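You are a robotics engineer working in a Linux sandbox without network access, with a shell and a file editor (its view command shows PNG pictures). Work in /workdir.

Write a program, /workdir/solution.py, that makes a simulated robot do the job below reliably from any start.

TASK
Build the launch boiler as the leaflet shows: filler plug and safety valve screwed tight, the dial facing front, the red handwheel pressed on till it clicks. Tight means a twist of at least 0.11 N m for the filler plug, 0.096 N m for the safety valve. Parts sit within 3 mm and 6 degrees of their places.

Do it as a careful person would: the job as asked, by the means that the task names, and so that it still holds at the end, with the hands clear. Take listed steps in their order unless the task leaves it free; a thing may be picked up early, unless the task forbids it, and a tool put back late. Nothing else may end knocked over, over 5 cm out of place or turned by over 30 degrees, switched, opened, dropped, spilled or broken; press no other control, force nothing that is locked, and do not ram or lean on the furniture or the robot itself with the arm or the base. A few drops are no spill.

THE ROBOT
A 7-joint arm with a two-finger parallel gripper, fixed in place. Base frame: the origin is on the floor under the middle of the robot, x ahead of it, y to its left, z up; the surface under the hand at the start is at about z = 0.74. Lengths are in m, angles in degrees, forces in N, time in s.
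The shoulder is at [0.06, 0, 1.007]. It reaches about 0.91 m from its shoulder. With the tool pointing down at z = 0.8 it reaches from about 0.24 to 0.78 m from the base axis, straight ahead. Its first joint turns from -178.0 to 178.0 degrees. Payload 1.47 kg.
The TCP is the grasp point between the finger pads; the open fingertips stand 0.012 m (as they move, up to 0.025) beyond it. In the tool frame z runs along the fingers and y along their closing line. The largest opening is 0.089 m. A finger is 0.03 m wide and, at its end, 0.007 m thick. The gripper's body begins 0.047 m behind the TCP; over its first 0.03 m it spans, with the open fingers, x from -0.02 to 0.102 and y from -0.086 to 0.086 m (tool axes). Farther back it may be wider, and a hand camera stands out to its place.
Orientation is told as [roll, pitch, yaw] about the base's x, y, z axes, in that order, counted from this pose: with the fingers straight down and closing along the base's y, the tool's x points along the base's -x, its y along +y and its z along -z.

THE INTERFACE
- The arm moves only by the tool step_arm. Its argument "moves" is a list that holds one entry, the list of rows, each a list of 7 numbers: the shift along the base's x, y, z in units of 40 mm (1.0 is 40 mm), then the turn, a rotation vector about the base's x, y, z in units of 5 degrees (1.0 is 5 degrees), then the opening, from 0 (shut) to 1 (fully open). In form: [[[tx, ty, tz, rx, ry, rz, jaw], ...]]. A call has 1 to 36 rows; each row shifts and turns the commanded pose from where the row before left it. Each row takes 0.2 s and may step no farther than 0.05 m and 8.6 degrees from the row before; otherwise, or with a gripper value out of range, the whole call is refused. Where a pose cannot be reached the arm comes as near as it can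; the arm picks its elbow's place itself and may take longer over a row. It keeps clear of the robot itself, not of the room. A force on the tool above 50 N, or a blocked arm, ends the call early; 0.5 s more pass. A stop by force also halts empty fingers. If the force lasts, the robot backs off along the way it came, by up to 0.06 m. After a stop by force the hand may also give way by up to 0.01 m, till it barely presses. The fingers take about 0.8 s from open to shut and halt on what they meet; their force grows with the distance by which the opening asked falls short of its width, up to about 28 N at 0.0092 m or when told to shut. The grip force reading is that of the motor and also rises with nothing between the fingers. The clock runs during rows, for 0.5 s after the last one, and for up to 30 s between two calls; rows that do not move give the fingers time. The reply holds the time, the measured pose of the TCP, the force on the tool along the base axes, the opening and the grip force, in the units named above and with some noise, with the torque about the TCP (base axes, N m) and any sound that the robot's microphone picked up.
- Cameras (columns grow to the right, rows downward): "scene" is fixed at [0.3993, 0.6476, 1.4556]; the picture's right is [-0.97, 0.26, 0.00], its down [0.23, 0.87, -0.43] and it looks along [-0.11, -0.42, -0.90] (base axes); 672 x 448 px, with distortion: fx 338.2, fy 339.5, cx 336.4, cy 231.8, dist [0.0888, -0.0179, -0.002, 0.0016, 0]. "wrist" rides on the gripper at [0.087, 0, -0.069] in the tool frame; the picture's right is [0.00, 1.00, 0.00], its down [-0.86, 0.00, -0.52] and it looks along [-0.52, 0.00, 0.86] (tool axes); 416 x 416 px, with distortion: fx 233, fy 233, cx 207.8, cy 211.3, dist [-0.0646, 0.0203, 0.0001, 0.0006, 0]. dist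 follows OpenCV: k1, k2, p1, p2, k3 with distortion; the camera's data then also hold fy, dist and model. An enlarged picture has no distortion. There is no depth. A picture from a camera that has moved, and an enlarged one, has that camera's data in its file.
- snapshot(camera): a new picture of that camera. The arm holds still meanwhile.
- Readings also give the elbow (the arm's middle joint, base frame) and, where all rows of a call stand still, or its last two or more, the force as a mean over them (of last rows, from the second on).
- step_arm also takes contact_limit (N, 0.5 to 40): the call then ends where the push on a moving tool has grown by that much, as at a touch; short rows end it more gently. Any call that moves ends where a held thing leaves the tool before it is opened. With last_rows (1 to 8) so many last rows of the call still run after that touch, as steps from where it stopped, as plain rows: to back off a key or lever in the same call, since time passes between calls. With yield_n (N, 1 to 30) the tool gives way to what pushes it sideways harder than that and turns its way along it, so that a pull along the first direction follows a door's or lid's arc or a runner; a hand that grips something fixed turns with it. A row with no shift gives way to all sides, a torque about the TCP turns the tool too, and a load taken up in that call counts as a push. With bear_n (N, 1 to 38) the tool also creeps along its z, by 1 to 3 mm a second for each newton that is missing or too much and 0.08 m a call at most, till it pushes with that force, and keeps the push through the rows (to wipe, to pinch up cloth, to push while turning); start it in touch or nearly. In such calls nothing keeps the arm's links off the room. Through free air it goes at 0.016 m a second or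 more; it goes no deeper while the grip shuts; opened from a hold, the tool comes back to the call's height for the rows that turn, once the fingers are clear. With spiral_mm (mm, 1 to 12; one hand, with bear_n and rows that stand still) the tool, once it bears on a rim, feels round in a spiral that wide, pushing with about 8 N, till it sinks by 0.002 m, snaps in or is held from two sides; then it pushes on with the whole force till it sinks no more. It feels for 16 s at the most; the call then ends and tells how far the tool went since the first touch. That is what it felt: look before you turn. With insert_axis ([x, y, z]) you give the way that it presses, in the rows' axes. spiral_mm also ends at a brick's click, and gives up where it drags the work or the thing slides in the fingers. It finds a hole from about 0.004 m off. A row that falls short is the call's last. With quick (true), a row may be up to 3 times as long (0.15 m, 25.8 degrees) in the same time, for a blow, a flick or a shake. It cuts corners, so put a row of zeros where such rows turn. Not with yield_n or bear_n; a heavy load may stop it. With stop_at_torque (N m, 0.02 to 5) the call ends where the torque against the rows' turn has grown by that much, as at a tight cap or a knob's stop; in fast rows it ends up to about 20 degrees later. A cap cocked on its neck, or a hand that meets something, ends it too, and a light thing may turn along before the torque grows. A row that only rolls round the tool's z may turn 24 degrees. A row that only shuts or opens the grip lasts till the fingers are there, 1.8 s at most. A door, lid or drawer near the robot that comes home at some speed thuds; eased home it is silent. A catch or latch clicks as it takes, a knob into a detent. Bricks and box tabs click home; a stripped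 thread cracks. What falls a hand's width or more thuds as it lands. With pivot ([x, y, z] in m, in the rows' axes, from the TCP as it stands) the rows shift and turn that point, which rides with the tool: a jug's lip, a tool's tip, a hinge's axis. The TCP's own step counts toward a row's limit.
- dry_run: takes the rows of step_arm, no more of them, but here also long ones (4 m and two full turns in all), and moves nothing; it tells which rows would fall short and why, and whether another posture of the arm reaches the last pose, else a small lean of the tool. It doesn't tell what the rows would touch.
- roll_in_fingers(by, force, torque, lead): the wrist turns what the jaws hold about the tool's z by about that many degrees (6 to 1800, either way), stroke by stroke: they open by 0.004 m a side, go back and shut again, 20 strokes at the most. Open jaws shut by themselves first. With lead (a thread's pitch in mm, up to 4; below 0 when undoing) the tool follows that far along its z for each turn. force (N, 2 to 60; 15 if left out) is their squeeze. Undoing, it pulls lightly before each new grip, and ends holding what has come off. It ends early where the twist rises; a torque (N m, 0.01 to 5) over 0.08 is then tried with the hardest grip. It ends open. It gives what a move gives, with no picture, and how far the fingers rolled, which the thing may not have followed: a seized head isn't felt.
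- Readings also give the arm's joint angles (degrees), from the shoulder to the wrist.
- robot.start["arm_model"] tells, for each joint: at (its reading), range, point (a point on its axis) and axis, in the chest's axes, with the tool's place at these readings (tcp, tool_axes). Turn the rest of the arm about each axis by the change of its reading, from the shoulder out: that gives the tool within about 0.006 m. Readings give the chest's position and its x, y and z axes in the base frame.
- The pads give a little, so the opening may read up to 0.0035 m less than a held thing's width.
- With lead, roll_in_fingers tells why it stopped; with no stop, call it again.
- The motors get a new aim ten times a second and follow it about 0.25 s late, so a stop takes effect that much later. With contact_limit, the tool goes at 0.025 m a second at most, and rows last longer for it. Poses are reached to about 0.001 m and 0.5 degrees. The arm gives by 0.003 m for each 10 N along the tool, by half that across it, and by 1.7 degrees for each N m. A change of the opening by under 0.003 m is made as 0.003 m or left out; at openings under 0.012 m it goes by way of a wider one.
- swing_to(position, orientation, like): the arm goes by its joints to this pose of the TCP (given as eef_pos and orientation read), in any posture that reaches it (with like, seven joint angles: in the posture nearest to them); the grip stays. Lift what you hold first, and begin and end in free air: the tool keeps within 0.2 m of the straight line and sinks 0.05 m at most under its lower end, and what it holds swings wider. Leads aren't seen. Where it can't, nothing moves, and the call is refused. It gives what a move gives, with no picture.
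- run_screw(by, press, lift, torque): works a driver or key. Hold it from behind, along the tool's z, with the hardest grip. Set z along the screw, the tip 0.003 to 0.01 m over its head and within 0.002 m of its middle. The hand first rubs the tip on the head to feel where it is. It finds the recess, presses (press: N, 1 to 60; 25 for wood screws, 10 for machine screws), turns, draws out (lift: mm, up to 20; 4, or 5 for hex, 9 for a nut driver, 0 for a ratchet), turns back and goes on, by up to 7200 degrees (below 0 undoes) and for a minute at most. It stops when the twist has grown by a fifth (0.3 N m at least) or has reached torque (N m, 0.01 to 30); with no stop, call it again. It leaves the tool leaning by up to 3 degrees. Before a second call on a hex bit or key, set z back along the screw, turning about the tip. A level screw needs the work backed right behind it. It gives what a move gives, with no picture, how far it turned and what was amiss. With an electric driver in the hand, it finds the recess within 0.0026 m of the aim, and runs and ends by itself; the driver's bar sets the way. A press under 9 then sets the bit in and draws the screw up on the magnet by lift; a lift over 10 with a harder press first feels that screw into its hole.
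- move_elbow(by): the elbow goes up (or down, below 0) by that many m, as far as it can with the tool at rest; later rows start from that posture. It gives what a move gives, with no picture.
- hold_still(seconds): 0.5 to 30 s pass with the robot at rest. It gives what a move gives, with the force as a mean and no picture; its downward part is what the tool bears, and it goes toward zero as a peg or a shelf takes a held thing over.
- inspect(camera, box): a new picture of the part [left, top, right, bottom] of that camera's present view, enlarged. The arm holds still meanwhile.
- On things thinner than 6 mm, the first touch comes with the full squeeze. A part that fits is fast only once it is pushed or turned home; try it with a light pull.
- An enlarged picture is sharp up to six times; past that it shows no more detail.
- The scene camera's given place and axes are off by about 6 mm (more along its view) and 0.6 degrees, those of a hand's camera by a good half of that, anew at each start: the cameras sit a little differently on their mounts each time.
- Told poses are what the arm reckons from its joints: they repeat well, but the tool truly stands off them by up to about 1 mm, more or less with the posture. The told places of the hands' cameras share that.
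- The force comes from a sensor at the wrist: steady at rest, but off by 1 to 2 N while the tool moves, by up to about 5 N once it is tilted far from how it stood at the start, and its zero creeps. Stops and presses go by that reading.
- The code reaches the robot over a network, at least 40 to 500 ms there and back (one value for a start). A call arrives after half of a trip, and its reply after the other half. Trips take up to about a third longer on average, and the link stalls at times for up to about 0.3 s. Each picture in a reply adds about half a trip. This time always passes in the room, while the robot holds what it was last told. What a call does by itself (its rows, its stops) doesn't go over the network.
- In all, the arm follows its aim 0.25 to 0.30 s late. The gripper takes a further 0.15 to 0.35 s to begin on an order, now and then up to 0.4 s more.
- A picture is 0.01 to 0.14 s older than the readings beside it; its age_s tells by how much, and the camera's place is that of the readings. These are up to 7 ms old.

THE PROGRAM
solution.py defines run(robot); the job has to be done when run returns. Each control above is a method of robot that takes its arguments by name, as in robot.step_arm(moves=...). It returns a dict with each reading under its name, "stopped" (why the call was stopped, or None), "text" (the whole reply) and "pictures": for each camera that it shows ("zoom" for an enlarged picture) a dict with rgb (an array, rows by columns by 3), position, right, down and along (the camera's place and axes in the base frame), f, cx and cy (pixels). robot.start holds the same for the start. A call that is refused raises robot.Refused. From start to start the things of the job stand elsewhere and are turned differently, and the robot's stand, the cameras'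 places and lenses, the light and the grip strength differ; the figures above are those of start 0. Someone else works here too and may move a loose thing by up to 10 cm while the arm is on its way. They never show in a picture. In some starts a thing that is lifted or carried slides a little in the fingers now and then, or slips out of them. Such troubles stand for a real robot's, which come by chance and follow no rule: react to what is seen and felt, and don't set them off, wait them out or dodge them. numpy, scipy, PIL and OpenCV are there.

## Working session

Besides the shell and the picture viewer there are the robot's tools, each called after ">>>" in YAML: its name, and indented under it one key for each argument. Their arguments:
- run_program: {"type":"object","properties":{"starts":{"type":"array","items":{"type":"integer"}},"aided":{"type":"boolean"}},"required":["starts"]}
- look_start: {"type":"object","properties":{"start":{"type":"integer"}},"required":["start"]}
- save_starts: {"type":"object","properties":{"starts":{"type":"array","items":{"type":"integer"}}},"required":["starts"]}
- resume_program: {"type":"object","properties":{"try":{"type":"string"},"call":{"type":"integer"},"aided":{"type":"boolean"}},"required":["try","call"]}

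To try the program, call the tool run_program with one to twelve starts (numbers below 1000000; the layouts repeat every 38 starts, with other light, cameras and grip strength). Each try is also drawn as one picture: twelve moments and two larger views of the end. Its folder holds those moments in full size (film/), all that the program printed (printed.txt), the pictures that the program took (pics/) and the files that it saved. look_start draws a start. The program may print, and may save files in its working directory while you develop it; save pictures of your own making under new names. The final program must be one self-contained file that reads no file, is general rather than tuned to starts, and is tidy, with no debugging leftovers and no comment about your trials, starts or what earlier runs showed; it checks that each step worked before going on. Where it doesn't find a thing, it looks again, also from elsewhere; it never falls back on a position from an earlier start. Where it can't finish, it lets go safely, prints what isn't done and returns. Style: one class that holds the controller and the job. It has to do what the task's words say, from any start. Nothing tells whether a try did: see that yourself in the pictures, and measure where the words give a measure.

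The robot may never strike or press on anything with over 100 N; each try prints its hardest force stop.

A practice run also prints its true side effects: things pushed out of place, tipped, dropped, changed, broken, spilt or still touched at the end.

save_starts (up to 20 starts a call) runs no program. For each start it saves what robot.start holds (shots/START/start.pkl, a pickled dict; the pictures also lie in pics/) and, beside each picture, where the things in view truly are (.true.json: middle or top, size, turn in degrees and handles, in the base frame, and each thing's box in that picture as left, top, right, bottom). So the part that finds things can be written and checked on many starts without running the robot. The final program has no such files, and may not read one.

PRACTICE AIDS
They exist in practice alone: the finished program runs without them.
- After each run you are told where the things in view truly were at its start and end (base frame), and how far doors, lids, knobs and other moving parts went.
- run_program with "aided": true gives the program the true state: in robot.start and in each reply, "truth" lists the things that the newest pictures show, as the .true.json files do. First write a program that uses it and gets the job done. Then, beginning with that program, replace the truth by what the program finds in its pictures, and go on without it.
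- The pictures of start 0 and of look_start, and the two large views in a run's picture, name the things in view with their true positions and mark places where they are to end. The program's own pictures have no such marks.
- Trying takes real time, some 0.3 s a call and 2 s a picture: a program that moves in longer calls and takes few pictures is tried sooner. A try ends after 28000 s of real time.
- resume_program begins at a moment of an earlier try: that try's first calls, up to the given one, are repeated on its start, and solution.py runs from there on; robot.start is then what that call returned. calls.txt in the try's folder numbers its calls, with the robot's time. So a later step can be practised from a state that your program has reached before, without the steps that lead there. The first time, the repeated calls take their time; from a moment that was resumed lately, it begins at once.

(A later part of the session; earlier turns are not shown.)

```bash
cd /workdir && sed -n 268,500p src/50_control.py
```

```text
            self.clutter = moved(board, UNSEEN)
            try:
                if self.calibrate():
                    return
            except Setback:
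                pass
        raise Setback('the bedplate was not found')

    def calibrate(self):
        """Fits the camera's seat to views of the fingers and from all round the bedplate; tells whether they agree."""
        bedplate = self.things['bedplate']
        T, views, fingers = bedplate.T, [], []
        for azimuth, elevation in ((180, 80), (180, 48), (-90, 86), (0, 48), (0, 88), (-90, 64)):
            self.go_to_viewpoint(moved(T, (30, -5, 0)), heading(T[:3, 0]) + azimuth, elevation, 270 if views else 350)
            views.append(self.look(moved(T, bedplate.shape.cloud * (1.1 if views else 1.4))))
            if len(views) == 1:
                T = board_guess(views[0], T, 50, range(-5, 6), 2.0)
            views.append(self.look(moved(T, [(x, y, 5) for x in (-80, 80) for y in (-45, 45)])))
        for opening in (30, OPEN):
            self.set_opening(opening)
            shape = hand_model(round(self.width, 1), 3)
            view = self.look(moved(self.tool, shape.cloud), 0.25)
            view.blockers = []
            fingers.append([shape, view.tool, [view], (1e-3,) * 6])
        every, tries = views + [finger[2][0] for finger in fingers], []
        for depth in range(-12, 13, 3):
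            lens = fit_lens(fingers, every, shift(z=depth), (8, 4, 2.5, 1.5, 1, 0.7))
            tries.append((sum(edge_support(*finger[:3])[0] for finger in fingers), lens))
        things = [[bedplate.shape, T, views, (8, 8, 0.01, 0.01, 0.01, 3)]] + fingers
        lens = fit_lens(things, every, max(tries, key=lambda one: one[0])[1], (7, 5, 3))
        things[0][3] = (8, 8, 8, 0.01, 0.01, 3)
        lens = fit_lens(things, every, lens, (2.5, 1.5, 1, 0.7, 0.5))
        T = things[0][1]
        support = [edge_support(*thing[:3])[0] for thing in things]
        print('lens', lens[:3, 3].round(1), rotation_vector(lens).round(2), T[:3, 3].round(1), np.round(support, 2))  # DEV
        if support[0] < 0.5 or min(support) < 0.35:
            return False
        self.lens, self.table = lens, T[2, 3] - 2 * BOARD_THICKNESS
        bedplate.T, self.things['board'].T = T, T @ shift(z=-BOARD_THICKNESS)
        return True

    def sweep(self):
        """Fine pictures of the board and the table round it, each spot from two or more sides, and wide ones."""
        board = self.things['board'].T
        views, wide_views = [], []
        for xs, azimuth in (((-270, 30, 330), 180), ((330, 30, -270), 0)):
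            for x in xs:
                self.go_to_viewpoint(moved(board, (x, -30, 0)), heading(board[:3, 0]) + azimuth, 66, 430, 8)
                views.append(self.look(moved(board, [(x + dx, y, 0) for dx in (-175, 175) for y in (-245, 195)]), 0.62))
                wide_views.append(self.look())
        return views, wide_views

    def prepare(self, views, *subjects):
        """Copies of the views that have their paints and know what may stand in the way of the subjects."""
        blockers = [(thing.shape, self.tool @ thing.grip if thing is self.held else thing.T) for thing in self.things.values()
                    if thing.T is not None and thing.kind not in ('board', 'bedplate', 'racks')
                    and not any(thing is subject for subject in subjects)]
        for view in views:
            if view.paints is None:
                view.paints = paint_maps(view, self.wood)
            open_pixels(view)
        return [SimpleNamespace(**{**vars(view), 'blockers': view.blockers[:1] + blockers}) for view in views]

    def steady(self, views):
        """Corrects each view's camera by the board and the bedplate."""
        for view in views:
            fit_lens([[self.things[name].shape, self.things[name].T, [view], (1e-3,) * 6] for name in ('board', 'bedplate')],
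                     [view], self.lens, (4, 2.5, 1.5, 1), (0.7, 0.15))
        return views

    def survey(self):
        """Looks the table over and finds the leaflet and the parts."""
        board = self.things['board'].T
        views, wide_views = self.sweep()
        self.wood = wood_tone(views, board)
        leaflet = leaflet_guess(wide_views, board, self.wood)
        self.add('leaflet', 'leaflet', fit(SHAPES['leaflet'], leaflet, wide_views, (8, 5, 3, 2), (8, 5, 5, 1, 0.3, 2)))
        self.add('racks', 'racks', board)
        for name, _, _ in STEPS:
            self.add(name, name.rstrip(' 12'), board @ RACKED[name] if name in RACKED else None)
        self.find_missing(self.steady(views), (-440, 500), (-242, 215))
        self.clutter = np.zeros((0, 3))

    def find_missing(self, views, xs, ys):
        """Looks for all parts whose place is not known, in a stretch of the board's frame."""
        missing = [thing for thing in self.things.values() if thing.T is None]
        known = [(thing.shape, thing.T) for thing in self.things.values()
                 if thing.T is not None and thing.kind not in ('board', 'racks')]
        for one in find_parts([thing.kind for thing in missing], self.prepare(views), self.things['board'].T,
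                              np.arange(*xs, 2.0), np.arange(*ys, 2.0), known):
            next(thing for thing in missing if thing.kind == one.kind and thing.T is None).T = one.T
            self.say('found', one.kind, self.where(one.T), 's%.2f i%.2f o%.2f' % (one.support, one.inside, one.outside))  # DEV

    def search_for(self, part):
        """Looks for a part round the place where it was last seen, then all over the table."""
        board = self.things['board'].T
        if part.last_seen is not None:
            x, y, _ = moved(inverse(board), part.last_seen)
            views = []
            for azimuth, elevation in ((-70, 62), (10, 85), (70, 62)):
                centre = moved(board, (x, y, 0))
                self.go_to_viewpoint(centre, heading(centre) + azimuth, elevation, 360)
                views.append(self.look(moved(board, [(x + dx, y + dy, 0) for dx in (-130, 130) for dy in (-130, 130)]), 0.6))
            self.find_missing(self.steady(views), (x - 150, x + 150), (y - 150, y + 150))
        if part.T is None:
            views = self.steady(self.sweep()[0])
            self.check_places(views)
            self.find_missing(views, (-480, 540), (-242, 240))
        if part.T is None:
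            raise Setback(f'the {part.name} was not found')

    def check_places(self, views):
        """Forgets the places of loose parts that the views show to be empty."""
        for part in self.things.values():
            if part.kind in KINDS and part.T is not None and part.host is None and part is not self.held:
                middle = moved(part.T, part.shape.middle)
                own = best_views(self.prepare(views, part), middle, 2)
                if own and in_sight(own[0], moved(part.T, part.shape.cloud[::20])).mean() > 0.7:
                    one = fitted(part.kind, part.T, own, (3, 2, 1.2), (1.5, 1.5, 0.5, 2, 2, 2))
                    if one.support < 0.33 and one.inside < one.outside + 0.15:
                        self.say('gone', part.name, 's%.2f i%.2f o%.2f' % (one.support, one.inside, one.outside))  # DEV
                        part.T, part.last_seen = None, middle

    def look_at(self, part, T, margin=8.0):
        return self.look(moved(T, np.where(CORNERS, part.shape.high + margin, part.shape.low - margin)))

    def locate(self, part):
        """Finds where a part lies now, from above and from the side; gives the views."""
        for _ in range(3):
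            if part.T is None:
                self.search_for(part)
            middle = moved(part.T, part.shape.middle)
            self.go_to_viewpoint(middle, heading(middle) + 50, 85, 240, subject=part)
            self.check_places([self.look(middle + 150 * sphere(20) * (1, 1, 0))])
            for other in [thing for thing in self.things.values() if thing.T is None and thing.last_seen is not None]:
                if other is not part and other.T is None and np.linalg.norm(other.last_seen - middle) < 200:
                    self.search_for(other)
            if part.T is None:
                continue
            views = [self.look_at(part, part.T, 12)]
            self.go_to_viewpoint(middle, heading(middle) - 50, 48, 150 + part.shape.reach, subject=part)
            views = self.prepare(views + [self.look_at(part, part.T, 12)], part)
            for view in views:
                view.play = 0.6
            one = fitted(part.kind, part.T, views, (4, 3, 2, 1.2, 0.7))
            if part.kind in LOOSE or one.support < 0.6:
                rivals = [one] + sightings(part.kind, [middle], views, self.things['board'].T)[:1]
                one = max((polished(part.kind, rival.T, views) for rival in rivals), key=lambda one: one.worth)
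            self.say('located', part.name, self.where(one.T), 's%.2f i%.2f o%.2f' % (one.support, one.inside, one.outside), 'moved %.1f' % np.linalg.norm(moved(one.T, part.shape.middle) - middle))  # DEV
            if one.support > 0.42 and (one.inside > one.outside or part.kind == 'shield'):
                part.T = one.T
                return views
            part.T, part.last_seen = None, middle
        raise Setback(f'the {part.name} was not made out')

    # -------------------------------------------------------------- choosing a grip

    def stance(self, hold, T, cloud, drop):
        """For each offset of a hold on a part at T: what it costs, the opening to come or go with, and the lift it needs."""
        tool = T @ hold.frame
        corners = moved(tool, hand_corners(hold.width))
        corners = corners[corners[:, 2] < corners[:, 2].min() + 14]
        floor = self.ground_gap(corners + (hold.offsets @ tool[:3, :3].T)[:, None])
        lift = np.clip(1.5 - floor, 0, drop)
        costs, openings = np.full((2, len(floor)), np.inf)
        usable = floor + lift > -0.1
        if usable.any():
            shut = hand_gaps(tool, hold.width, cloud, hold.offsets[usable], most=8.0)
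            for spare, penalty in ((6.5, 0), (3.0, 0.4)):
                opening = min(OPEN, hold.width + 2 * spare)
                gap = np.minimum(shut, hand_gaps(tool, opening, cloud, hold.offsets[usable], most=8.0))
                cost = np.full(len(floor), np.inf)
                cost[usable] = np.where(gap > 1, 2 / np.maximum(gap, 1), np.inf) + penalty
                openings[cost < costs], costs = opening, np.minimum(cost, costs)
        return costs + 1 / np.maximum(floor + lift, 0.5) + lift / 3, openings, lift

    def posture_cost(self, tool, cloud):
        """What it costs the arm to stand at a pose, from which it must be able to draw back and to rise."""
        joints = joints_for(self.arm, tool)
        if joints is None or not self.forearm_is_clear(joints, cloud) or not self.raised(tool, tool[2, 3] + 30, joints):
            return np.inf
        return max(awkwardness(joints), awkwardness(joints_for(self.arm, tool @ shift(z=-45), joints)))

    def best_stances(self, hold, poses, cloud, bound, drop=0.0):
        """For each offset of a hold, the cheapest of the part's (cost, pose) pairs: its cost, pose and opening."""
        best, openings, chosen = np.full(len(hold.costs), np.inf), np.zeros(len(hold.costs)), np.zeros((len(hold.costs), 4, 4))
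        for extra, T in poses:
            extra += lean_cost(T @ hold.frame)
            if extra >= bound:
                continue
            costs, opening, lift = self.stance(hold, T, cloud, drop)
            better = costs + extra < np.minimum(best, bound)
            if better.any():
                costs += extra + self.posture_cost(T @ hold.frame @ pose(hold.offsets[np.where(better, costs, np.inf).argmin()]), cloud)
                better = costs < best
                best[better], openings[better], chosen[better] = costs[better], opening[better], T
                chosen[better, 2, 3] += lift[better]
        return best, chosen, openings

    def plan_move(self, part, T, goals, bound, drop=0.0):
        """The cheapest grip that takes the part from T to one of the (cost, pose) pairs which goals(hold) gives."""
        traits, cloud = KINDS[part.kind], self.obstacles(part)
        T = shift(z=max(0, -self.ground_gap(moved(T, part.shape.cloud)))) @ T
        if traits.round and abs(T[2, 2]) < 0.95:
            T = T @ turn(Z, heading(T[2, :2]))
        starts = [(0, about_middle(part.kind, T, flip) @ spin) for flip in traits.flips
                  for spin in (traits.turns if traits.round else traits.turns[:1])]
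        hopes = [(hold.costs.min() + min(lean_cost(start @ hold.frame) for _, start in starts)
                  + min((cost + lean_cost(goal @ hold.frame) for cost, goal in goals(hold)), default=np.inf), hold)
                 for hold in holds(part.kind)]
        plan = None
        for hope, hold in sorted(hopes, key=lambda one: one[0]):
            if hope + 0.7 >= bound:
                break
            taking, start, opening = self.best_stances(hold, starts, cloud, bound)
            taking += part.tried_holds[hold.width, hold.pitch]
            if taking.min() < bound:
                leaving, goal, release = self.best_stances(hold, goals(hold), cloud, bound - taking.min(), drop)
                k = (hold.costs + taking + leaving).argmin()
                if hold.costs[k] + taking[k] + leaving[k] < bound:
                    bound = hold.costs[k] + taking[k] + leaving[k]
                    plan = SimpleNamespace(cost=bound, start=start[k], goal=goal[k], opening=opening[k], release=release[k],
                                           width=hold.width, grip=inverse(hold.frame @ pose(hold.offsets[k])), pitch=hold.pitch,
                                           contact=hold.centres[k] - hold.offsets[k], spin=None)
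        return plan

    def free_spots(self, part, count):
        """Places on the board with room to put a part down, best first."""
        board = self.things['board']
        spots = moved(board.T, [(x, y, 0) for x in range(-300, 400, 10) for y in range(-180, 90, 10)])
        cloud = self.obstacles(part)
        room = cKDTree(cloud[:, :2]).query(spots[:, :2])[0]
        tall = cKDTree(cloud[cloud[:, 2] > board.T[2, 3] + 25, :2]).query(spots[:, :2])[0]
```

```bash
cd /workdir && sed -n 500,705p src/50_control.py
```

```text
        tall = cKDTree(cloud[cloud[:, 2] > board.T[2, 3] + 25, :2]).query(spots[:, :2])[0]
        costs = 40 / np.maximum(room - 0.7 * part.shape.reach, 1) + 80 / np.maximum(tall, 1) \
            + abs(np.linalg.norm(spots[:, :2], axis=1) - 500) / 150
        chosen = []
        for _ in range(count):
            chosen.append(spots[costs.argmin()])
            costs[np.linalg.norm(spots - chosen[-1], axis=1) < 90] = np.inf
        return chosen

    def resting(self, part, spot, attitude):
        """The pose of a part that is turned so and touches the ground at the spot."""
        T = attitude @ pose(-part.shape.middle)
        return pose(spot - Z * moved(T, part.shape.cloud)[:, 2].min()) @ T

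    def has_room(self, part, T):
        """Whether no other part is in the way of a part at the pose."""
        others = self.obstacles(part, self.things['racks'], self.things['bedplate'])
        return cKDTree(moved(T, part.shape.cloud)).query(others, distance_upper_bound=5)[0].min() > 1

    def plan(self, part):
        """A move into the part's seat if there is one; else one that stands it up, or lays it down handier."""
        plan = self.plan_final(part, part.T, 7) or self.plan_standing(part, part.T)
        return plan or self.plan_final(part, part.T, 12) or self.plan_lying(part)

    def plan_final(self, part, T, bound):
        seat = self.seat(part)
        goals = [(0, seat @ spin) for spin in KINDS[part.kind].turns]
        plan = self.plan_move(part, T, lambda hold: goals, bound)
        if plan is not None:
            plan.spin = inverse(seat) @ plan.goal
        return plan

    def plan_standing(self, part, T):
        """A move that stands the part on the board or in its holder; a shield is leaned on end against a saddle."""
        shape, board = part.shape, self.things['board'].T
        if part.kind in ('barrel', 'bend', 'shield'):
            places = [board @ RACKED[part.name] @ spin for spin in KINDS[part.kind].turns]
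            if part.kind == 'shield':
                places = [self.things['bedplate'].T @ turn(Z, side) @ shift(92, 0, 0.7) @ turn(Y, -20) @ turn(Z, face)
                          @ shift(25, 0, 50) @ turn(Y, -90) @ about(shape.middle, turn(Y, end))
                          for side in (0, 180) for face in (90, -90) for end in (0, 180)]
            places = [(0, place) for place in places if self.has_room(part, place)]
            if any(apart(place, T) < 10 for _, place in places):
                return None
            return self.plan_move(part, T, lambda hold: places, 12)
        base = shape.cloud[shape.cloud[:, 2] < shape.low[2] + 0.1, :2].max(0).min()
        lean = 0.45 * heading((shape.middle[2] - shape.low[2], base))
        if lean < 7 and part.kind != 'saddle':
            return None
        spots = self.free_spots(part, 2)

        @lru_cache(None)
        def goals(axis, sign):
            return [(rank / 3 + share / 2, self.resting(part, spot, turn(Z, yaw) @ turn(axis, -sign * lean * share)))
                    for rank, spot in enumerate(spots) for share in (0, 1)[:1 + abs(sign)] for yaw in range(0, 360, 30)]
        return self.plan_move(part, T, lambda hold: goals(tuple(hold.axis), int(np.sign(hold.pitch))), 10, 5.0)

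    def plan_lying(self, part):
        """A move that lays the part down in the open, so that it can be taken on from there."""
        up = part.T[2, :3]
        attitude = swing(np.eye(3)[abs(up).argmax()] * np.sign(up[abs(up).argmax()]), Z)
        if KINDS[part.kind].round:
            attitude = turn(Y, 90)
        elif part.kind == 'barrel':
            attitude = turn(X, 48 * np.sign(up[1]))
        elif attitude[2, 2] < -0.5:
            attitude = turn(KINDS[part.kind].lands[0][0], 90)
        for spot in self.free_spots(part, 3):
            for yaw in (180, 90, -90, 135, -135, 0, 45, -45):
                T = self.resting(part, spot, turn(Z, heading(spot) + yaw - heading(attitude[:3, 2])) @ attitude)
                goals = [(0, T), (0, about_middle(part.kind, T, turn(Z, 180)))][:1 + KINDS[part.kind].round]
                plan = self.has_room(part, T) and self.plan_move(part, part.T, lambda hold: goals, 12, 3.0)
                if plan and (self.plan_final(part, T, 7) or self.plan_standing(part, T)):
                    return plan
        raise Setback(f'there is no grip for the {part.name}')

    # -------------------------------------------------------------- handling

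    def reach_for(self, part, plan, views):
        """Looks at a part once more from just over it, and puts the open fingers round it."""
        tool = plan.start @ inverse(plan.grip)
        own = moved(inverse(tool), moved(plan.start, part.shape.cloud))
        back = shift(z=np.clip(own[:, 2].min() - tip_reach(plan.opening) - 10, -70, -25))
        self.set_opening(plan.opening)
        self.travel(tool @ back)
        last = self.prepare([self.look_at(part, part.T)], part)
        one = fitted(part.kind, part.T, last + views, (2, 1.2, 0.7, 0.5), (2, 2, 2, 3, 3, 3))
        support = edge_support(part.shape, one.T, last)[0]
        self.say('hover', self.where(one.T), 's%.2f last %.2f' % (one.support, support))  # DEV
        if support < 0.35:
            part.T, part.last_seen = None, tool[:3, 3]
            raise Setback(f'the {part.name} is no longer there')
        tool, part.T = one.T @ inverse(part.T) @ tool, one.T @ inverse(part.T) @ plan.start
        self.follow([tool @ back], step=10, rest=0)
        if self.follow([tool @ shift(z=-8)], step=4, rest=0, contact_limit=4) or self.follow([tool], step=1.5, contact_limit=4):
            if apart(tool, self.tool) > 2.5:
                self.follow([self.tool @ back], step=10)
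                raise Setback(f'the fingers met something on the way to the {part.name}')
        self.settle_at(tool, 0.5)

    def pick(self, part, plan, views):
        """Takes a part as planned and lifts it clear."""
        self.reach_for(part, plan, views)
        x, _, z = moved(inverse(self.tool) @ part.T @ inverse(plan.grip), plan.contact) - plan.contact
        self.set_opening(plan.width - 12)
        self.say('grip', 'w%.1f of %.1f' % (self.width, plan.width), self.reply['grasp_force'], self.force, np.round((x, z), 1))  # DEV
        if abs(self.width - plan.width) > 2:
            self.let_go(plan.opening)
            raise Setback(f'the fingers missed the {part.name}')
        part.grip, part.contact, part.room, self.held = shift(x, 0, z) @ plan.grip, plan.contact, plan.opening, part
        out = part.T[:3, 2] if part.T[2, 2] > 0.99 else Z
        if self.follow([pose(out * 14) @ self.aim], step=3, rest=0, contact_limit=18):
            self.let_go(plan.opening)
            raise Setback(f'the {part.name} did not come free')
        above = self.raised(self.aim, self.aim[2, 3] + 25, self.joints)
        if above is not None:
            self.follow([above[0]], step=10, rest=0)
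        self.mishap(part)  # DEV

    def let_go(self, opening):
        """Opens the fingers and draws them away."""
        if self.held is not None:
            self.held.T, self.held = self.tool @ self.held.grip, None
        self.set_opening(opening)
        self.follow([self.aim @ shift(z=-12)], step=4, rest=0)
        self.follow([self.aim @ shift(z=-28)], step=12)

    def check_grip(self, part):
        """Sees how the held part sits between the fingers, where it may have slid down or tipped; gives the view."""
        view = self.look_at(part, self.tool @ part.grip, 12)
        T, own = self.tool @ part.grip, self.prepare([view], part)
        pads = self.tool @ pose(part.contact) @ turn(Y, heading(-self.tool[2, [2, 0]]))

        def merit(one):
            slide = departure(pads, one.T @ inverse(T) @ pads)
            return one.support - 0.008 * np.linalg.norm(slide[:3]) - 0.015 * max(0, np.degrees(np.linalg.norm(slide[3:])) - 1.5)

        guesses = [(y, z, 0, (0.3, 0.7, 0.3 + z / 3, 1, 0.5, 1)) for y in (0, -0.8, 0.8) for z in (0, 4, 8)]
        guesses += [(0, z, pitch, (1, 0.7, 4, 1, 10, 1)) for z in (0, 6) for pitch in (0, -12, 12)]
        one = max((fitted(part.kind, pads @ shift(0, y, z) @ turn(Y, pitch) @ inverse(pads) @ T, own,
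                          (4, 2.5, 1.5, 1, 0.7, 0.5)[0 if give[4] > 1 else 2:], give, pads) for y, z, pitch, give in guesses), key=merit)
        self.say('in hand s%.2f' % one.support, self.where(inverse(pads) @ one.T @ inverse(T) @ pads, 1))  # DEV
        if one.support < 0.35:
            raise Setback(f'the {part.name} has turned in the fingers')
        part.grip = inverse(self.tool) @ one.T
        return view

    def height_over(self, goal):
        return (self.tool @ self.held.grip - goal)[2, 3]

    def lower(self, goal, entry, push=5.0):
        """Lowers the held part toward its goal, giving way to what it touches, until it bears; it is rocked where it sticks."""
        rocking = [turn(axis, angle) for axis in (Z, X, Y) for angle in (0.8, -1.6, 0.8)]
        stalls, last = 0, np.inf
        for _ in range(40):
            force, away = self.force - self.unloaded, (self.tool @ self.held.grip - goal)[:3, 3]
            bearing = force[2] > 0.55 * push
            stalls, last = (stalls + 1) * (bearing and away[2] > last - 0.25), away[2]
            self.trail.append('%.1f,%.1f,%.1f:%.1f,%.1f,%.1f' % (*away, *force))  # DEV
            if away[2] < -4 or bearing and away[2] < min(2.2, entry / 2.5) or stalls > 1 and not rocking:
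                break
            free = np.linalg.norm(force) < 1 and away[2] > entry - 1
            aside = -away[:2].clip(-1.5, 1.5) if free else (force[:2] / 4).clip(-0.6, 0.6)
            down = np.clip((push - force[2]) / 2.2, -1, 2) + free * (away[2] > entry + 4)
            rock = goal @ rocking.pop(0) @ inverse(goal) if stalls > 1 else np.eye(4)
            self.follow([shift(*aside, -down) @ rock @ self.aim], step=1.6, rest=2)
        self.say('lower', *self.trail); self.trail.clear()  # DEV

    def weigh(self):
        """Notes the force on the tool at rest and out of touch."""
        self.follow([self.aim], rest=2)
        self.unloaded = self.force

    def bear_down(self, force, rows=8, **options):
        self.step(self.rows_to([self.aim] * rows, self.aim), bear_n=force, insert_axis=[0, 0, -1], **options)

    def ease(self):
        """Takes the load off the tool."""
        force = self.force - self.unloaded
        if np.linalg.norm(force) > 1.5:
            self.follow([pose((force - Z * min(1.0, force[2])) / (6, 6, 3)) @ self.aim], step=1.6, rest=2)

    def set_down(self, goal, opening):
        """Puts the held part down at a pose other than its seat."""
        part = self.held
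        self.travel(shift(z=25 + KINDS[part.kind].entry) @ goal @ inverse(part.grip), 25)
        try:
            self.check_grip(part)
        except Setback as setback:
            print(setback)
        self.follow([shift(z=18) @ goal @ inverse(part.grip)], step=4, contact_limit=4)
        self.weigh()
        self.lower(goal, 9, 3.0)
        self.ease()
        self.let_go(opening)
        if part.kind in LOOSE and part.T[2, 2] > 0.9:
            middle = moved(part.T, part.shape.middle)
            upright = swing(part.T[:3, 2], Z) @ pose(rotation=part.T[:3, :3])
            part.T = self.resting(part, (*middle[:2], moved(part.T, part.shape.cloud)[:, 2].min()), upright)

    # -------------------------------------------------------------- setting parts in

    def hosts(self, part):
        """What a part sits on."""
        return [self.things[name] for name in (HOSTS[part.name], 'separator top')[:1 + (part.kind == 'bend')]]
```

```bash
cd /workdir && cat src/10_geometry.py src/20_kit.py
```

```text
"""Builds the launch boiler of the leaflet.

Every part has a small solid model. Poses are found by fitting the models' edges to pictures
of the hand camera, grips are chosen by testing the hand against the models, and each part is
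looked at before it is taken, while it is held and after it is set in.
Lengths are in mm and angles in degrees; poses are 4 x 4 matrices.
"""
from collections import Counter
from functools import lru_cache
from types import SimpleNamespace

import cv2
import numpy as np
from scipy.spatial import cKDTree
from scipy.spatial.transform import Rotation
from scipy.special import expit

X, Y, Z = np.eye(3)
CORNERS = np.array(list(np.ndindex(2, 2, 2)), bool)


# ------------------------------------------------------------------ poses

def unit(v):
    v = np.asarray(v, float)
    return v / np.maximum(np.linalg.norm(v, axis=-1, keepdims=True), 1e-12)


def pose(position=(0, 0, 0), rotation=None):
    T = np.eye(4)
    T[:3, 3] = position
    if rotation is not None:
        T[:3, :3] = rotation
    return T


def shift(x=0.0, y=0.0, z=0.0):
    return pose((x, y, z))


def turn(axis, degrees):
    return pose(rotation=cv2.Rodrigues(unit(axis) * np.radians(degrees))[0])


def inverse(T):
    return pose(-T[:3, :3].T @ T[:3, 3], T[:3, :3].T)


def moved(T, points):
    return np.asarray(points) @ T[:3, :3].T + T[:3, 3]


def rotation_vector(R):
    return Rotation.from_matrix(R[:3, :3]).as_rotvec(degrees=True)


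def angle_between(a, b):
    return float(np.degrees(np.arccos(np.clip(unit(a) @ unit(b), -1, 1))))


def heading(v):
    return float(np.degrees(np.arctan2(v[1], v[0])))


def swing(a, b):
    """The shortest turn that takes direction a to direction b."""
    axis = np.cross(a, b)
    if np.linalg.norm(axis) < 1e-9:
        axis = np.cross(a, X if abs(unit(a)[0]) < 0.9 else Y)
    return turn(axis, angle_between(a, b))


def nudged(T, step):
    """T after a small shift (mm) and turn (radians) along its own axes."""
    return T @ pose(step[:3], cv2.Rodrigues(np.array(step[3:6], float))[0])


def departure(start, T):
    """The step that nudges the start to T."""
    away = inverse(start) @ T
    return np.r_[away[:3, 3], np.radians(rotation_vector(away))]


def apart(a, b):
    """How far two poses are apart, in mm or degrees, whichever is more."""
    step = departure(a, b)
    return max(np.linalg.norm(step[:3]), np.degrees(np.linalg.norm(step[3:])))


def about(point, T):
    """The turn T, made about a point."""
    return pose(point) @ T @ pose(-np.asarray(point))


# ------------------------------------------------------------------ solids

def lathe(profile, paint, frame=np.eye(4), smooth=()):
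    """A solid of revolution; the profile's (radius, height) points run from the bottom outward and up."""
    profile = np.array(profile, float)
    around = np.linspace(0, 2 * np.pi, 17)
    rings = np.stack([np.outer(profile[:, 0], np.cos(around)), np.outer(profile[:, 0], np.sin(around)),
                      np.outer(profile[:, 1], np.ones(17))], -1)
    faces = np.stack([rings[:-1, :-1], rings[:-1, 1:], rings[1:, 1:], rings[1:, :-1]], 2).reshape(-1, 4, 3)
    points, tangents = [np.zeros((0, 3))], [np.zeros((0, 3))]
    for index, (radius, height) in enumerate(profile):
        if radius > 0 and index not in smooth:
            a = np.linspace(0, 2 * np.pi, max(12, int(radius * 3.5)), endpoint=False)
            points.append(np.c_[radius * np.cos(a), radius * np.sin(a), 0 * a + height])
            tangents.append(np.c_[-np.sin(a), np.cos(a), 0 * a])
    flanks = [np.zeros((0, 4))]
    for a, b in zip(profile[:-1], profile[1:]):
        if b[1] > a[1]:
            count = max(1, round(np.linalg.norm(b - a) / 1.8))
            share = (np.arange(count)[:, None] + 0.5) / count
            flanks.append(np.c_[a + share * (b - a), np.tile(unit(b - a), (count, 1))])
    return SimpleNamespace(faces=moved(frame, faces), points=moved(frame, np.vstack(points)), paint=paint,
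                           tangents=np.vstack(tangents) @ frame[:3, :3].T, flanks=np.vstack(flanks), frame=frame)


def prism(outline, low, high, paint, frame=np.eye(4), smooth=(), fan=None, spacing=1.8):
    """An anticlockwise outline drawn out along z; all of the outline is in sight of the point `fan`."""
    outline = np.array(outline, float)
    fan = outline.mean(0) if fan is None else fan
    faces, lines = [], []
    for index, (a, b) in enumerate(zip(outline, np.roll(outline, -1, 0))):
        a0, b0, a1, b1 = [*a, low], [*b, low], [*a, high], [*b, high]
        faces.append([a0, b0, b1, a1])
        lines += [(a0, b0), (a1, b1)] + ([] if index in smooth else [(a0, a1)])
        if len(outline) > 4:
            faces += [[a1, b1, [*fan, high], [*fan, high]], [b0, a0, [*fan, low], [*fan, low]]]
    if len(outline) == 4:
        faces += [[[*p, high] for p in outline], [[*p, low] for p in outline[::-1]]]
    points, tangents = [], []
    for a, b in np.array(lines, float):
        count = max(1, round(np.linalg.norm(b - a) / spacing))
        points.append(a + (np.arange(count)[:, None] + 0.5) / count * (b - a))
        tangents.append(np.tile(unit(b - a), (count, 1)))
    return SimpleNamespace(faces=moved(frame, np.array(faces, float)), points=moved(frame, np.vstack(points)),
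                           tangents=np.vstack(tangents) @ frame[:3, :3].T, flanks=(), paint=paint)


def block(xs, ys, zs, paint, spacing=1.8):
    (x0, x1), (y0, y1), (z0, z1) = sorted(xs), sorted(ys), sorted(zs)
    return prism([(x0, y0), (x1, y0), (x1, y1), (x0, y1)], z0, z1, paint, spacing=spacing)


def rod(a, b, radius, paint):
    a, b = np.array(a, float), np.array(b, float)
    length = np.linalg.norm(b - a)
    return lathe([(radius, 0), (radius, length)], paint, pose(a) @ swing(Z, b - a), smooth=(0, 1))


def hexagon(flats, low, high, paint, frame=np.eye(4)):
    a = np.radians(np.arange(0, 360, 60))
    return prism(np.c_[np.cos(a), np.sin(a)] * flats / 3 ** 0.5, low, high, paint, frame)


def model(*solids, grain=2.5):
    """Solids joined to a thing: faces, sharp edges, round flanks and points spread over its skin."""
    faces = np.vstack([s.faces for s in solids])
    normals = unit(np.cross(faces[:, 2] - faces[:, 0], faces[:, 3] - faces[:, 1]))
    paints = np.concatenate([[s.paint] * len(s.faces) for s in solids])
    skin, owner = [], []
    for index, (a, b, c, d) in enumerate(faces):
        spans = np.linalg.norm([b - a + c - d, d - a + c - b], axis=1) / 2
        u, v = (((np.arange(n) + 0.5) / n) for n in np.maximum(1, np.round(spans / grain)).astype(int))
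        u, v = u[:, None, None], v[None, :, None]
        skin.append(((a + u * (b - a)) * (1 - v) + (d + u * (c - d)) * v).reshape(-1, 3))
        owner += [index] * len(skin[-1])
    skin, points = np.vstack(skin), np.vstack([s.points for s in solids])
    low, high = faces.reshape(-1, 3).min(0), faces.reshape(-1, 3).max(0)
    return SimpleNamespace(faces=faces, normals=normals, paints=paints, points=points, rounds=[s for s in solids if len(s.flanks)],
                           tangents=np.vstack([s.tangents for s in solids]), skin=skin, skin_normals=normals[owner],
                           skin_paints=paints[owner], cloud=np.vstack([skin, points]), low=low, high=high,
                           middle=(low + high) / 2, reach=float(np.linalg.norm(faces - (low + high) / 2, axis=2).max()))


def hidden(shape, eye, points, slack=0.8):
    """Which of the points the shape hides from the eye; both are in the shape's frame."""
    depth = np.einsum('ij,ij->i', shape.normals, shape.faces[:, 0] - eye)
    front = depth < 0
    corners = shape.faces[front] - eye
    walls = np.cross(np.roll(corners, -1, 1), corners).astype(np.float32)
    length = np.linalg.norm(points - eye, axis=1)
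    rays = ((points - eye) / length[:, None]).astype(np.float32).T
    hit = (shape.normals[front] / depth[front, None]).astype(np.float32) @ rays > 1 / (length - slack).astype(np.float32)
    for k in range(4):
        hit &= walls[:, k] @ rays >= 0
    return hit.any(0)


def visible_edges(shape, eye, most=600):
    """Points and tangents of the shape's edges and outlines that are in sight of the eye."""
    points, tangents = [shape.points], [shape.tangents]
    for solid in shape.rounds:
        e = moved(inverse(solid.frame), eye)
        r, z, dr, dz = solid.flanks.T
        cosine = (r - dr / dz * (z - e[2])) / max(np.hypot(e[0], e[1]), 1e-6)
        seen = abs(cosine) < 1
        for side in (1, -1):
            a = np.arctan2(e[1], e[0]) + side * np.arccos(cosine[seen])
            points.append(moved(solid.frame, np.c_[r[seen] * np.cos(a), r[seen] * np.sin(a), z[seen]]))
            tangents.append(np.c_[dr[seen] * np.cos(a), dr[seen] * np.sin(a), dz[seen]] @ solid.frame[:3, :3].T)
    points, tangents = np.vstack(points), np.vstack(tangents)
    if len(points) > 2 * most:
        some = np.linspace(0, len(points) - 1, 2 * most).astype(int)
        points, tangents = points[some], tangents[some]
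    seen = ~hidden(shape, eye, points)
    return points[seen], tangents[seen]


# ------------------------------------------------------------------ the kit

def wall(a, b, side, height):
    """A socket's wall from a to b, 3 mm thick to the given side, with a lead-in on its inner face."""
    a, b = (np.array([*p, 0.0]) for p in ((a, b) if side > 0 else (b, a)))
    along = unit(b - a)
    return prism([(0, 0), (3, 0), (3, height), (1.3, height), (0, height - 1.8)], 0, np.linalg.norm(b - a), 'brass',
                 pose(a, np.c_[np.cross(Z, along), Z, along]), spacing=2.5)


def bedplate_model():
    solids = [SLAB, lathe([(21.9, 0), (21.9, 6.6), (19.7, 6.6), (18.4, 4.6), (18.4, 0)], 'brass', shift(156.6))]
    for s in (1, -1):
        solids.append(wall((s * 42.6, -18.5), (s * 42.6, 18.5), -s, 6))
        for u in (1, -1):
            solids += [wall((s * 62.3 + u * 6.4, -39.5), (s * 62.3 + u * 6.4, 39.5), -u, 10),
                       wall((s * 62.3 - 6.4, u * 36.5), (s * 62.3 + 6.4, u * 36.5), u, 10),
                       wall((s * 32.5, u * 15.5), (s * 42.6, u * 15.5), u * s, 6)]
            solids += [wall((s * 34.6, u * 31.2 + w * 2.3), (s * 50.7, u * 31.2 + w * 2.3), w * s, 8.8) for w in (1, -1)]
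    return model(*solids, grain=4)


def barrel_model():
    lengthwise = turn(Y, 90)
    solids = [lathe([(0, -96), (23, -95), (27, -92), (27, 73)], 'copper', lengthwise, smooth=(1, 3)),
              lathe([(27, 73), (27, 106), (22.5, 109.4), (0, 109.4)], 'black', lengthwise, smooth=(0,)),
              block((-89.8, -75.2), (-7.3, 7.3), (22, 36.1), 'brass'),
              lathe([(10, 24), (10, 36), (6, 36), (6, 27)], 'brass', shift(-42.7), smooth=(0,)),
              lathe([(8.4, 24), (8.4, 36), (4.4, 36), (4.4, 27)], 'brass', shift(3.5), smooth=(0,)),
              lathe([(16, 20), (16, 30), (9, 30), (9, 40.6), (7.5, 42.3), (0, 42.3)], 'brass', shift(46.5), smooth=(0,)),
              lathe([(15, 20), (15, 30), (0, 30)], 'black', shift(89.6), smooth=(0,)),
              lathe([(9, 30), (9, 42.7), (7.5, 44.4), (0, 44.4)], 'steel', shift(89.6)),
              lathe([(0, 0.3), (6.8, 0.3), (6.8, 17.3), (4.7, 17.3), (3.5, 15.8), (3.5, 9)], 'brass', shift(116.7))]
    for s in (1, -1):
        solids.append(lathe([(27, -2.5), (29.5, -1.4), (29.5, 1.4), (27, 2.5)], 'brass', shift(s * 72.6) @ lengthwise))
        solids += [block((s * 56, s * 68), (u * 25, u * 35), (-5.4, -0.6), 'brass') for u in (1, -1)]
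    return model(*solids, grain=4)


def burner_model():
    collars = [lathe([(8, 16.5), (8, 24), (7.3, 24), (6.3, 23), (6.3, 17.5), (0, 17.5)], 'brass', shift(x)) for x in (-24, 24)]
    return model(block((-42, 42), (-15, 15), (0, 16.5), 'brass'), *collars, lathe([(4.7, 16.5), (4.7, 20.5), (0, 20.5)], 'brass'))


def saddle_model():
    hollow = [(27 * np.sin(a), 63.2 - 27 * np.cos(a)) for a in np.linspace(1, -1, 9) * np.arccos(5.2 / 27)]
    return model(prism([(-36, 0), (36, 0), (36, 58), *hollow, (-36, 58)], -6, 6, 'black', turn(Z, 90) @ turn(X, 90),
                       smooth=range(4, 11), fan=(0, 2)))


def shield_model():
    holes = [lathe([(4, 2), (4, -2)], 'steel', shift(x, 0, 32 if x % 18 else 18) @ turn(X, 90)) for x in range(-36, 37, 9)]
    return model(block((-50, 50), (-2, 2), (0, 50), 'steel'), *holes)


def dial_model():
    case = shift(z=37) @ turn(X, 90)
    return model(lathe([(0, -6.1), (14.1, -6.1), (15, -5.2), (15, 5.2), (14.1, 6.1), (13.1, 6.1)], 'brass', case),
                 lathe([(13.1, 6.1), (0, 6.1)], 'white', case, smooth=(0,)),
                 lathe([(3, 13.5), (3, 23)], 'brass', smooth=(1,)), hexagon(11.6, 9.6, 13.5, 'brass'),
                 block((-4, 4), (-4, 4), (0, 9.6), 'brass'))


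def bend_model():
    solids = []
    for s in (1, -1):
        corner = [(s * (10 + 10 * np.cos(a)), 0, 37 + 10 * np.sin(a)) for a in np.radians([0, 30, 60, 90])]
        path = [(s * 20, 0, 18), *corner, (0, 0, 47)]
        solids += [rod(a, b, 3, 'copper') for a, b in zip(path, path[1:])]
        solids += [hexagon(10, 9, 18, 'brass', shift(s * 20)), lathe([(0, 0), (3, 0), (3, 9)], 'copper', shift(s * 20))]
    return model(*solids)


def rack_model():
    """The holders on the board, in the board's frame: on its top, under the middle of the bedplate's sockets."""
    solids = [lathe([(outer, 0), (outer, 9), (inner, 9), (inner, 2), (0, 2)], 'brown', shift(x, y))
              for x, y, outer, inner in ((236.9, -23.2, 12, 6), (236.9, -91.3, 11, 4.5),
                                         (277.3, -167, 10, 3.5), (317.3, -167, 10, 3.5))]
    for s in (1, -1):
        solids += [block((300.2 + s * 4.3, 300.2 + s * 12.3), (-35.6, -11), (0, 9), 'brown'),
                   block((296, 304.4), (-23.3 + s * 4.3, -23.3 + s * 12.3), (0, 9), 'brown')]
        solids += [block((x + s * 6.4, x + s * 11), (20, 60), (0, 8), 'brown') for x in (-158, -216.5)]
        for u in (1, -1):
            solids += [block((-243.2 + s * 35, -243.2 + s * 55), (y + u * 2.3, y + u * 6.5), (0, 9), 'brown') for y in (-51.5, -103)]
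            solids += [block((31 + s * 56, 31 + s * 68), (-146 + u * 28, -146 + u * 36), (0, 28), 'brown'),
                       block((31 + s * 28, 31 + s * 44), (-146 + u * 27.5, -146 + u * 38), (0, 20), 'brown')]
    return model(*solids)


BOARD_THICKNESS = 12
SLAB = block((-102.3, 186.6), (-55, 55), (-12, 0), 'grey', spacing=4)
# Until the table has been looked over, the arm stays clear of this cover over the parts and the leaflet.
UNSEEN = np.array([(x, y, max(95, 1.75 * (y - 110))) for x in range(-420, 480, 15) for y in range(-250, 270, 8)], float)
SHAPES = {
    'board': model(block((-328.2, 412.5), (-202.8, 107.4), (-BOARD_THICKNESS, 0), 'wood', spacing=4), grain=1000),
    'leaflet': model(block((-210, 210), (0, 2), (0, 297), 'white', spacing=6), grain=8),
    'racks': rack_model(),
    'bedplate': bedplate_model(),
    'barrel': barrel_model(),
    'burner': burner_model(),
    'saddle': saddle_model(),
    'dial': dial_model(),
    'bend': bend_model(),
    'shield': shield_model(),
    'wick': model(lathe([(0, 0), (5, 0), (6, 1), (6, 15), (5, 16), (0, 16)], 'white'), grain=2),
    'plug': model(lathe([(0, 0), (5.5, 0), (5.5, 7), (9, 7), (9, 10), (11, 10), (11, 22), (0, 22)], 'brass')),
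    'valve': model(lathe([(0, 0), (4, 0), (4, 7.4)], 'brass'), hexagon(15.2, 7.4, 19.1, 'brass'),
                   lathe([(5.9, 19.1), (5.9, 31.7), (3.7, 33.7), (1.4, 33.7)], 'brass'),
                   lathe([(1.4, 33.7), (1.4, 38.5), (2.5, 38.5), (2.5, 41), (0, 41)], 'steel'), grain=2),
    'dome': model(lathe([(0, 14), (9.3, 14), (9.3, 1.4), (10.5, 0), (15, 0), (15, 19), (14.1, 24), (12.1, 27.8),
                         (9.3, 30.3), (6, 31.5), (6, 33), (3, 33)], 'brass', smooth=(5, 6, 7, 8)),
                  lathe([(3, 33), (3, 41.1), (2.2, 42), (0, 42)], 'steel')),
    'wheel': model(lathe([(11.3, 0), (14.3, 0), (15.8, 1.5), (15.8, 7.5), (14.3, 9), (11.3, 9), (11.3, 0)], 'red', smooth=(6,)),
                   lathe([(3.1, 0), (6.4, 0), (6.4, 9), (3.1, 9), (3.1, 0)], 'red', smooth=(4,))),
    'separator': model(lathe([(0, 0), (16.9, 0), (18, 1.1), (18, 62), (17, 62), (16, 60.9), (16, 3), (0, 3)], 'brass')),
    'separator top': model(lathe([(0, 0), (14.4, 0), (15.6, 1.2), (15.6, 7), (19, 7), (19, 11.9), (18, 13), (8, 13)], 'black'),
                           lathe([(8, 13), (8, 25.3), (7.4, 26), (4.8, 26), (3.5, 24.5), (3.5, 17), (0, 17)], 'brass', smooth=(0,))),
    'funnel': model(lathe([(9.2, 1.3), (10.5, 0), (14.8, 0), (14.8, 3.3), (11.2, 3.3), (11.2, 80), (10.4, 80), (9.2, 78.7),
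                           (9.2, 1.3)], 'black', smooth=(8,))),
    'funnel top': model(lathe([(7.2, 0), (8.2, 0), (8.9, 0.7), (8.9, 7.3), (11.6, 7.3), (11.6, 9.6), (15, 13), (15, 21),
                               (12.9, 21), (7.2, 12), (7.2, 0)], 'copper', smooth=(10,))),
}


def traits(paint, rivals, lands, entry, turns=24, ends=1):
    """What the job needs to know of a kind of part.

    rivals: how many patches of its paint are tried as its place; lands: the axes and widths across which it is held;
    entry: how deep it goes into its place; turns, ends: in how many turns about z, and with how many ends up, it fits."""
    flips = (np.eye(4), turn(X, 180))[:ends]
    return SimpleNamespace(paint=paint, rivals=rivals, lands=lands, entry=entry, round=turns > 2,
                           turns=[turn(Z, 360 * k / turns) for k in range(turns)], flips=flips)


KINDS = {
    'burner': traits('brass', 6, [(Y, 30), (X, 84)], 6, turns=2),
    'wick': traits('white', 8, [(Y, 12)], 6, ends=2),
    'saddle': traits('black', 5, [(X, 12), (Y, 72)], 10, turns=2),
    'shield': traits('steel', 5, [(Y, 4), (Z, 50)], 8.4, turns=2),
    'barrel': traits('copper', 3, [(turn(X, roll)[:3, 1], 54) for roll in np.arange(-67.5, 91, 22.5)], 22, turns=1),
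    'plug': traits('brass', 16, [(Y, 22)], 3.8),
    'valve': traits('brass', 18, [(Y, 15.2), (Y, 11.8)], 3.8, turns=6),
    'dome': traits('brass', 12, [(Y, 30)], 12.3),
    'dial': traits('brass', 14, [(Y, 12.2), (X, 30)], 9, turns=1),
    'wheel': traits('red', 2, [(Y, 31.6)], 5.5, ends=2),
    'separator': traits('brass', 7, [(Y, 36)], 6.6),
    'separator top': traits('black', 6, [(Y, 16), (Y, 38)], 7),
    'bend': traits('copper', 6, [(Y, 6), (X, 46)], 9, turns=2),
    'funnel': traits('black', 6, [(Y, 22.4)], 14.4),
    'funnel top': traits('copper', 5, [(Y, 30)], 7.3),
}
# The leaflet's steps in their order: each part, what it sits on, and where.
STEPS = [
    ('burner', 'bedplate', shift(0, 0, 0.2)),
    ('wick 1', 'burner', shift(-24, 0, 18.2)),
    ('wick 2', 'burner', shift(24, 0, 18.2)),
    ('saddle 1', 'bedplate', shift(62.2, 0, 0.3)),
    ('saddle 2', 'bedplate', shift(-62.2, 0, 0.3)),
    ('shield 1', 'bedplate', shift(0, 31.1, 0.3)),
    ('shield 2', 'bedplate', shift(0, -31.1, 0.3)),
    ('barrel', 'bedplate', shift(0, 0, 63.7)),
    ('plug', 'barrel', shift(-42.7, 0, 29.4)),
    ('valve', 'barrel', shift(3.5, 0, 29.3)),
    ('dome', 'barrel', shift(46.5, 0, 30.2)),
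    ('dial', 'barrel', shift(-82.5, 0, 27.7)),
    ('wheel', 'dome', shift(0, 0, 33.7)),
    ('separator', 'bedplate', shift(156.6, 0, 0.4)),
    ('separator top', 'separator', shift(0, 0, 55.2)),
    ('bend', 'barrel', shift(136.65, 0, 8.3)),
    ('funnel', 'barrel', shift(89.6, 0, 30.6)),
    ('funnel top', 'funnel', shift(0, 0, 72)),
]
HOSTS = {name: host for name, host, _ in STEPS}
SEATS = {name: seat for name, _, seat in STEPS}
# How far (mm along x, y, z; degrees about them) a built part may be from where it is thought to be.
PLAY = {'bedplate': (1e-3,) * 6, 'barrel': (1.5, 0.2, 0.1, 0.1, 0.02, 0.1), 'burner': (0.5, 0.5, 0.02, 0.02, 0.02, 0.5)}
SNUG = (0.2, 0.2, 0.02, 0.1, 0.1, 0.1)
# How far a part stands over its place until it is screwed or pressed home, and the twists (N m) that count as tight.
PROUD = {'plug': 2.9, 'valve': 3.2, 'wheel': 2.8}
TWISTS = {'plug': 0.11, 'valve': 0.096}
# The parts that start in holders of their own, and where those are on the board.
RACKED = {'saddle 1': shift(-158, 40), 'saddle 2': shift(-216.5, 40), 'shield 1': shift(-243.2, -51.5),
          'shield 2': shift(-243.2, -103), 'barrel': shift(31, -146, 33.2), 'bend': shift(297.3, -167, 2)}
LOOSE = [name.rstrip(' 12') for name, _, _ in STEPS if name not in RACKED]
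```

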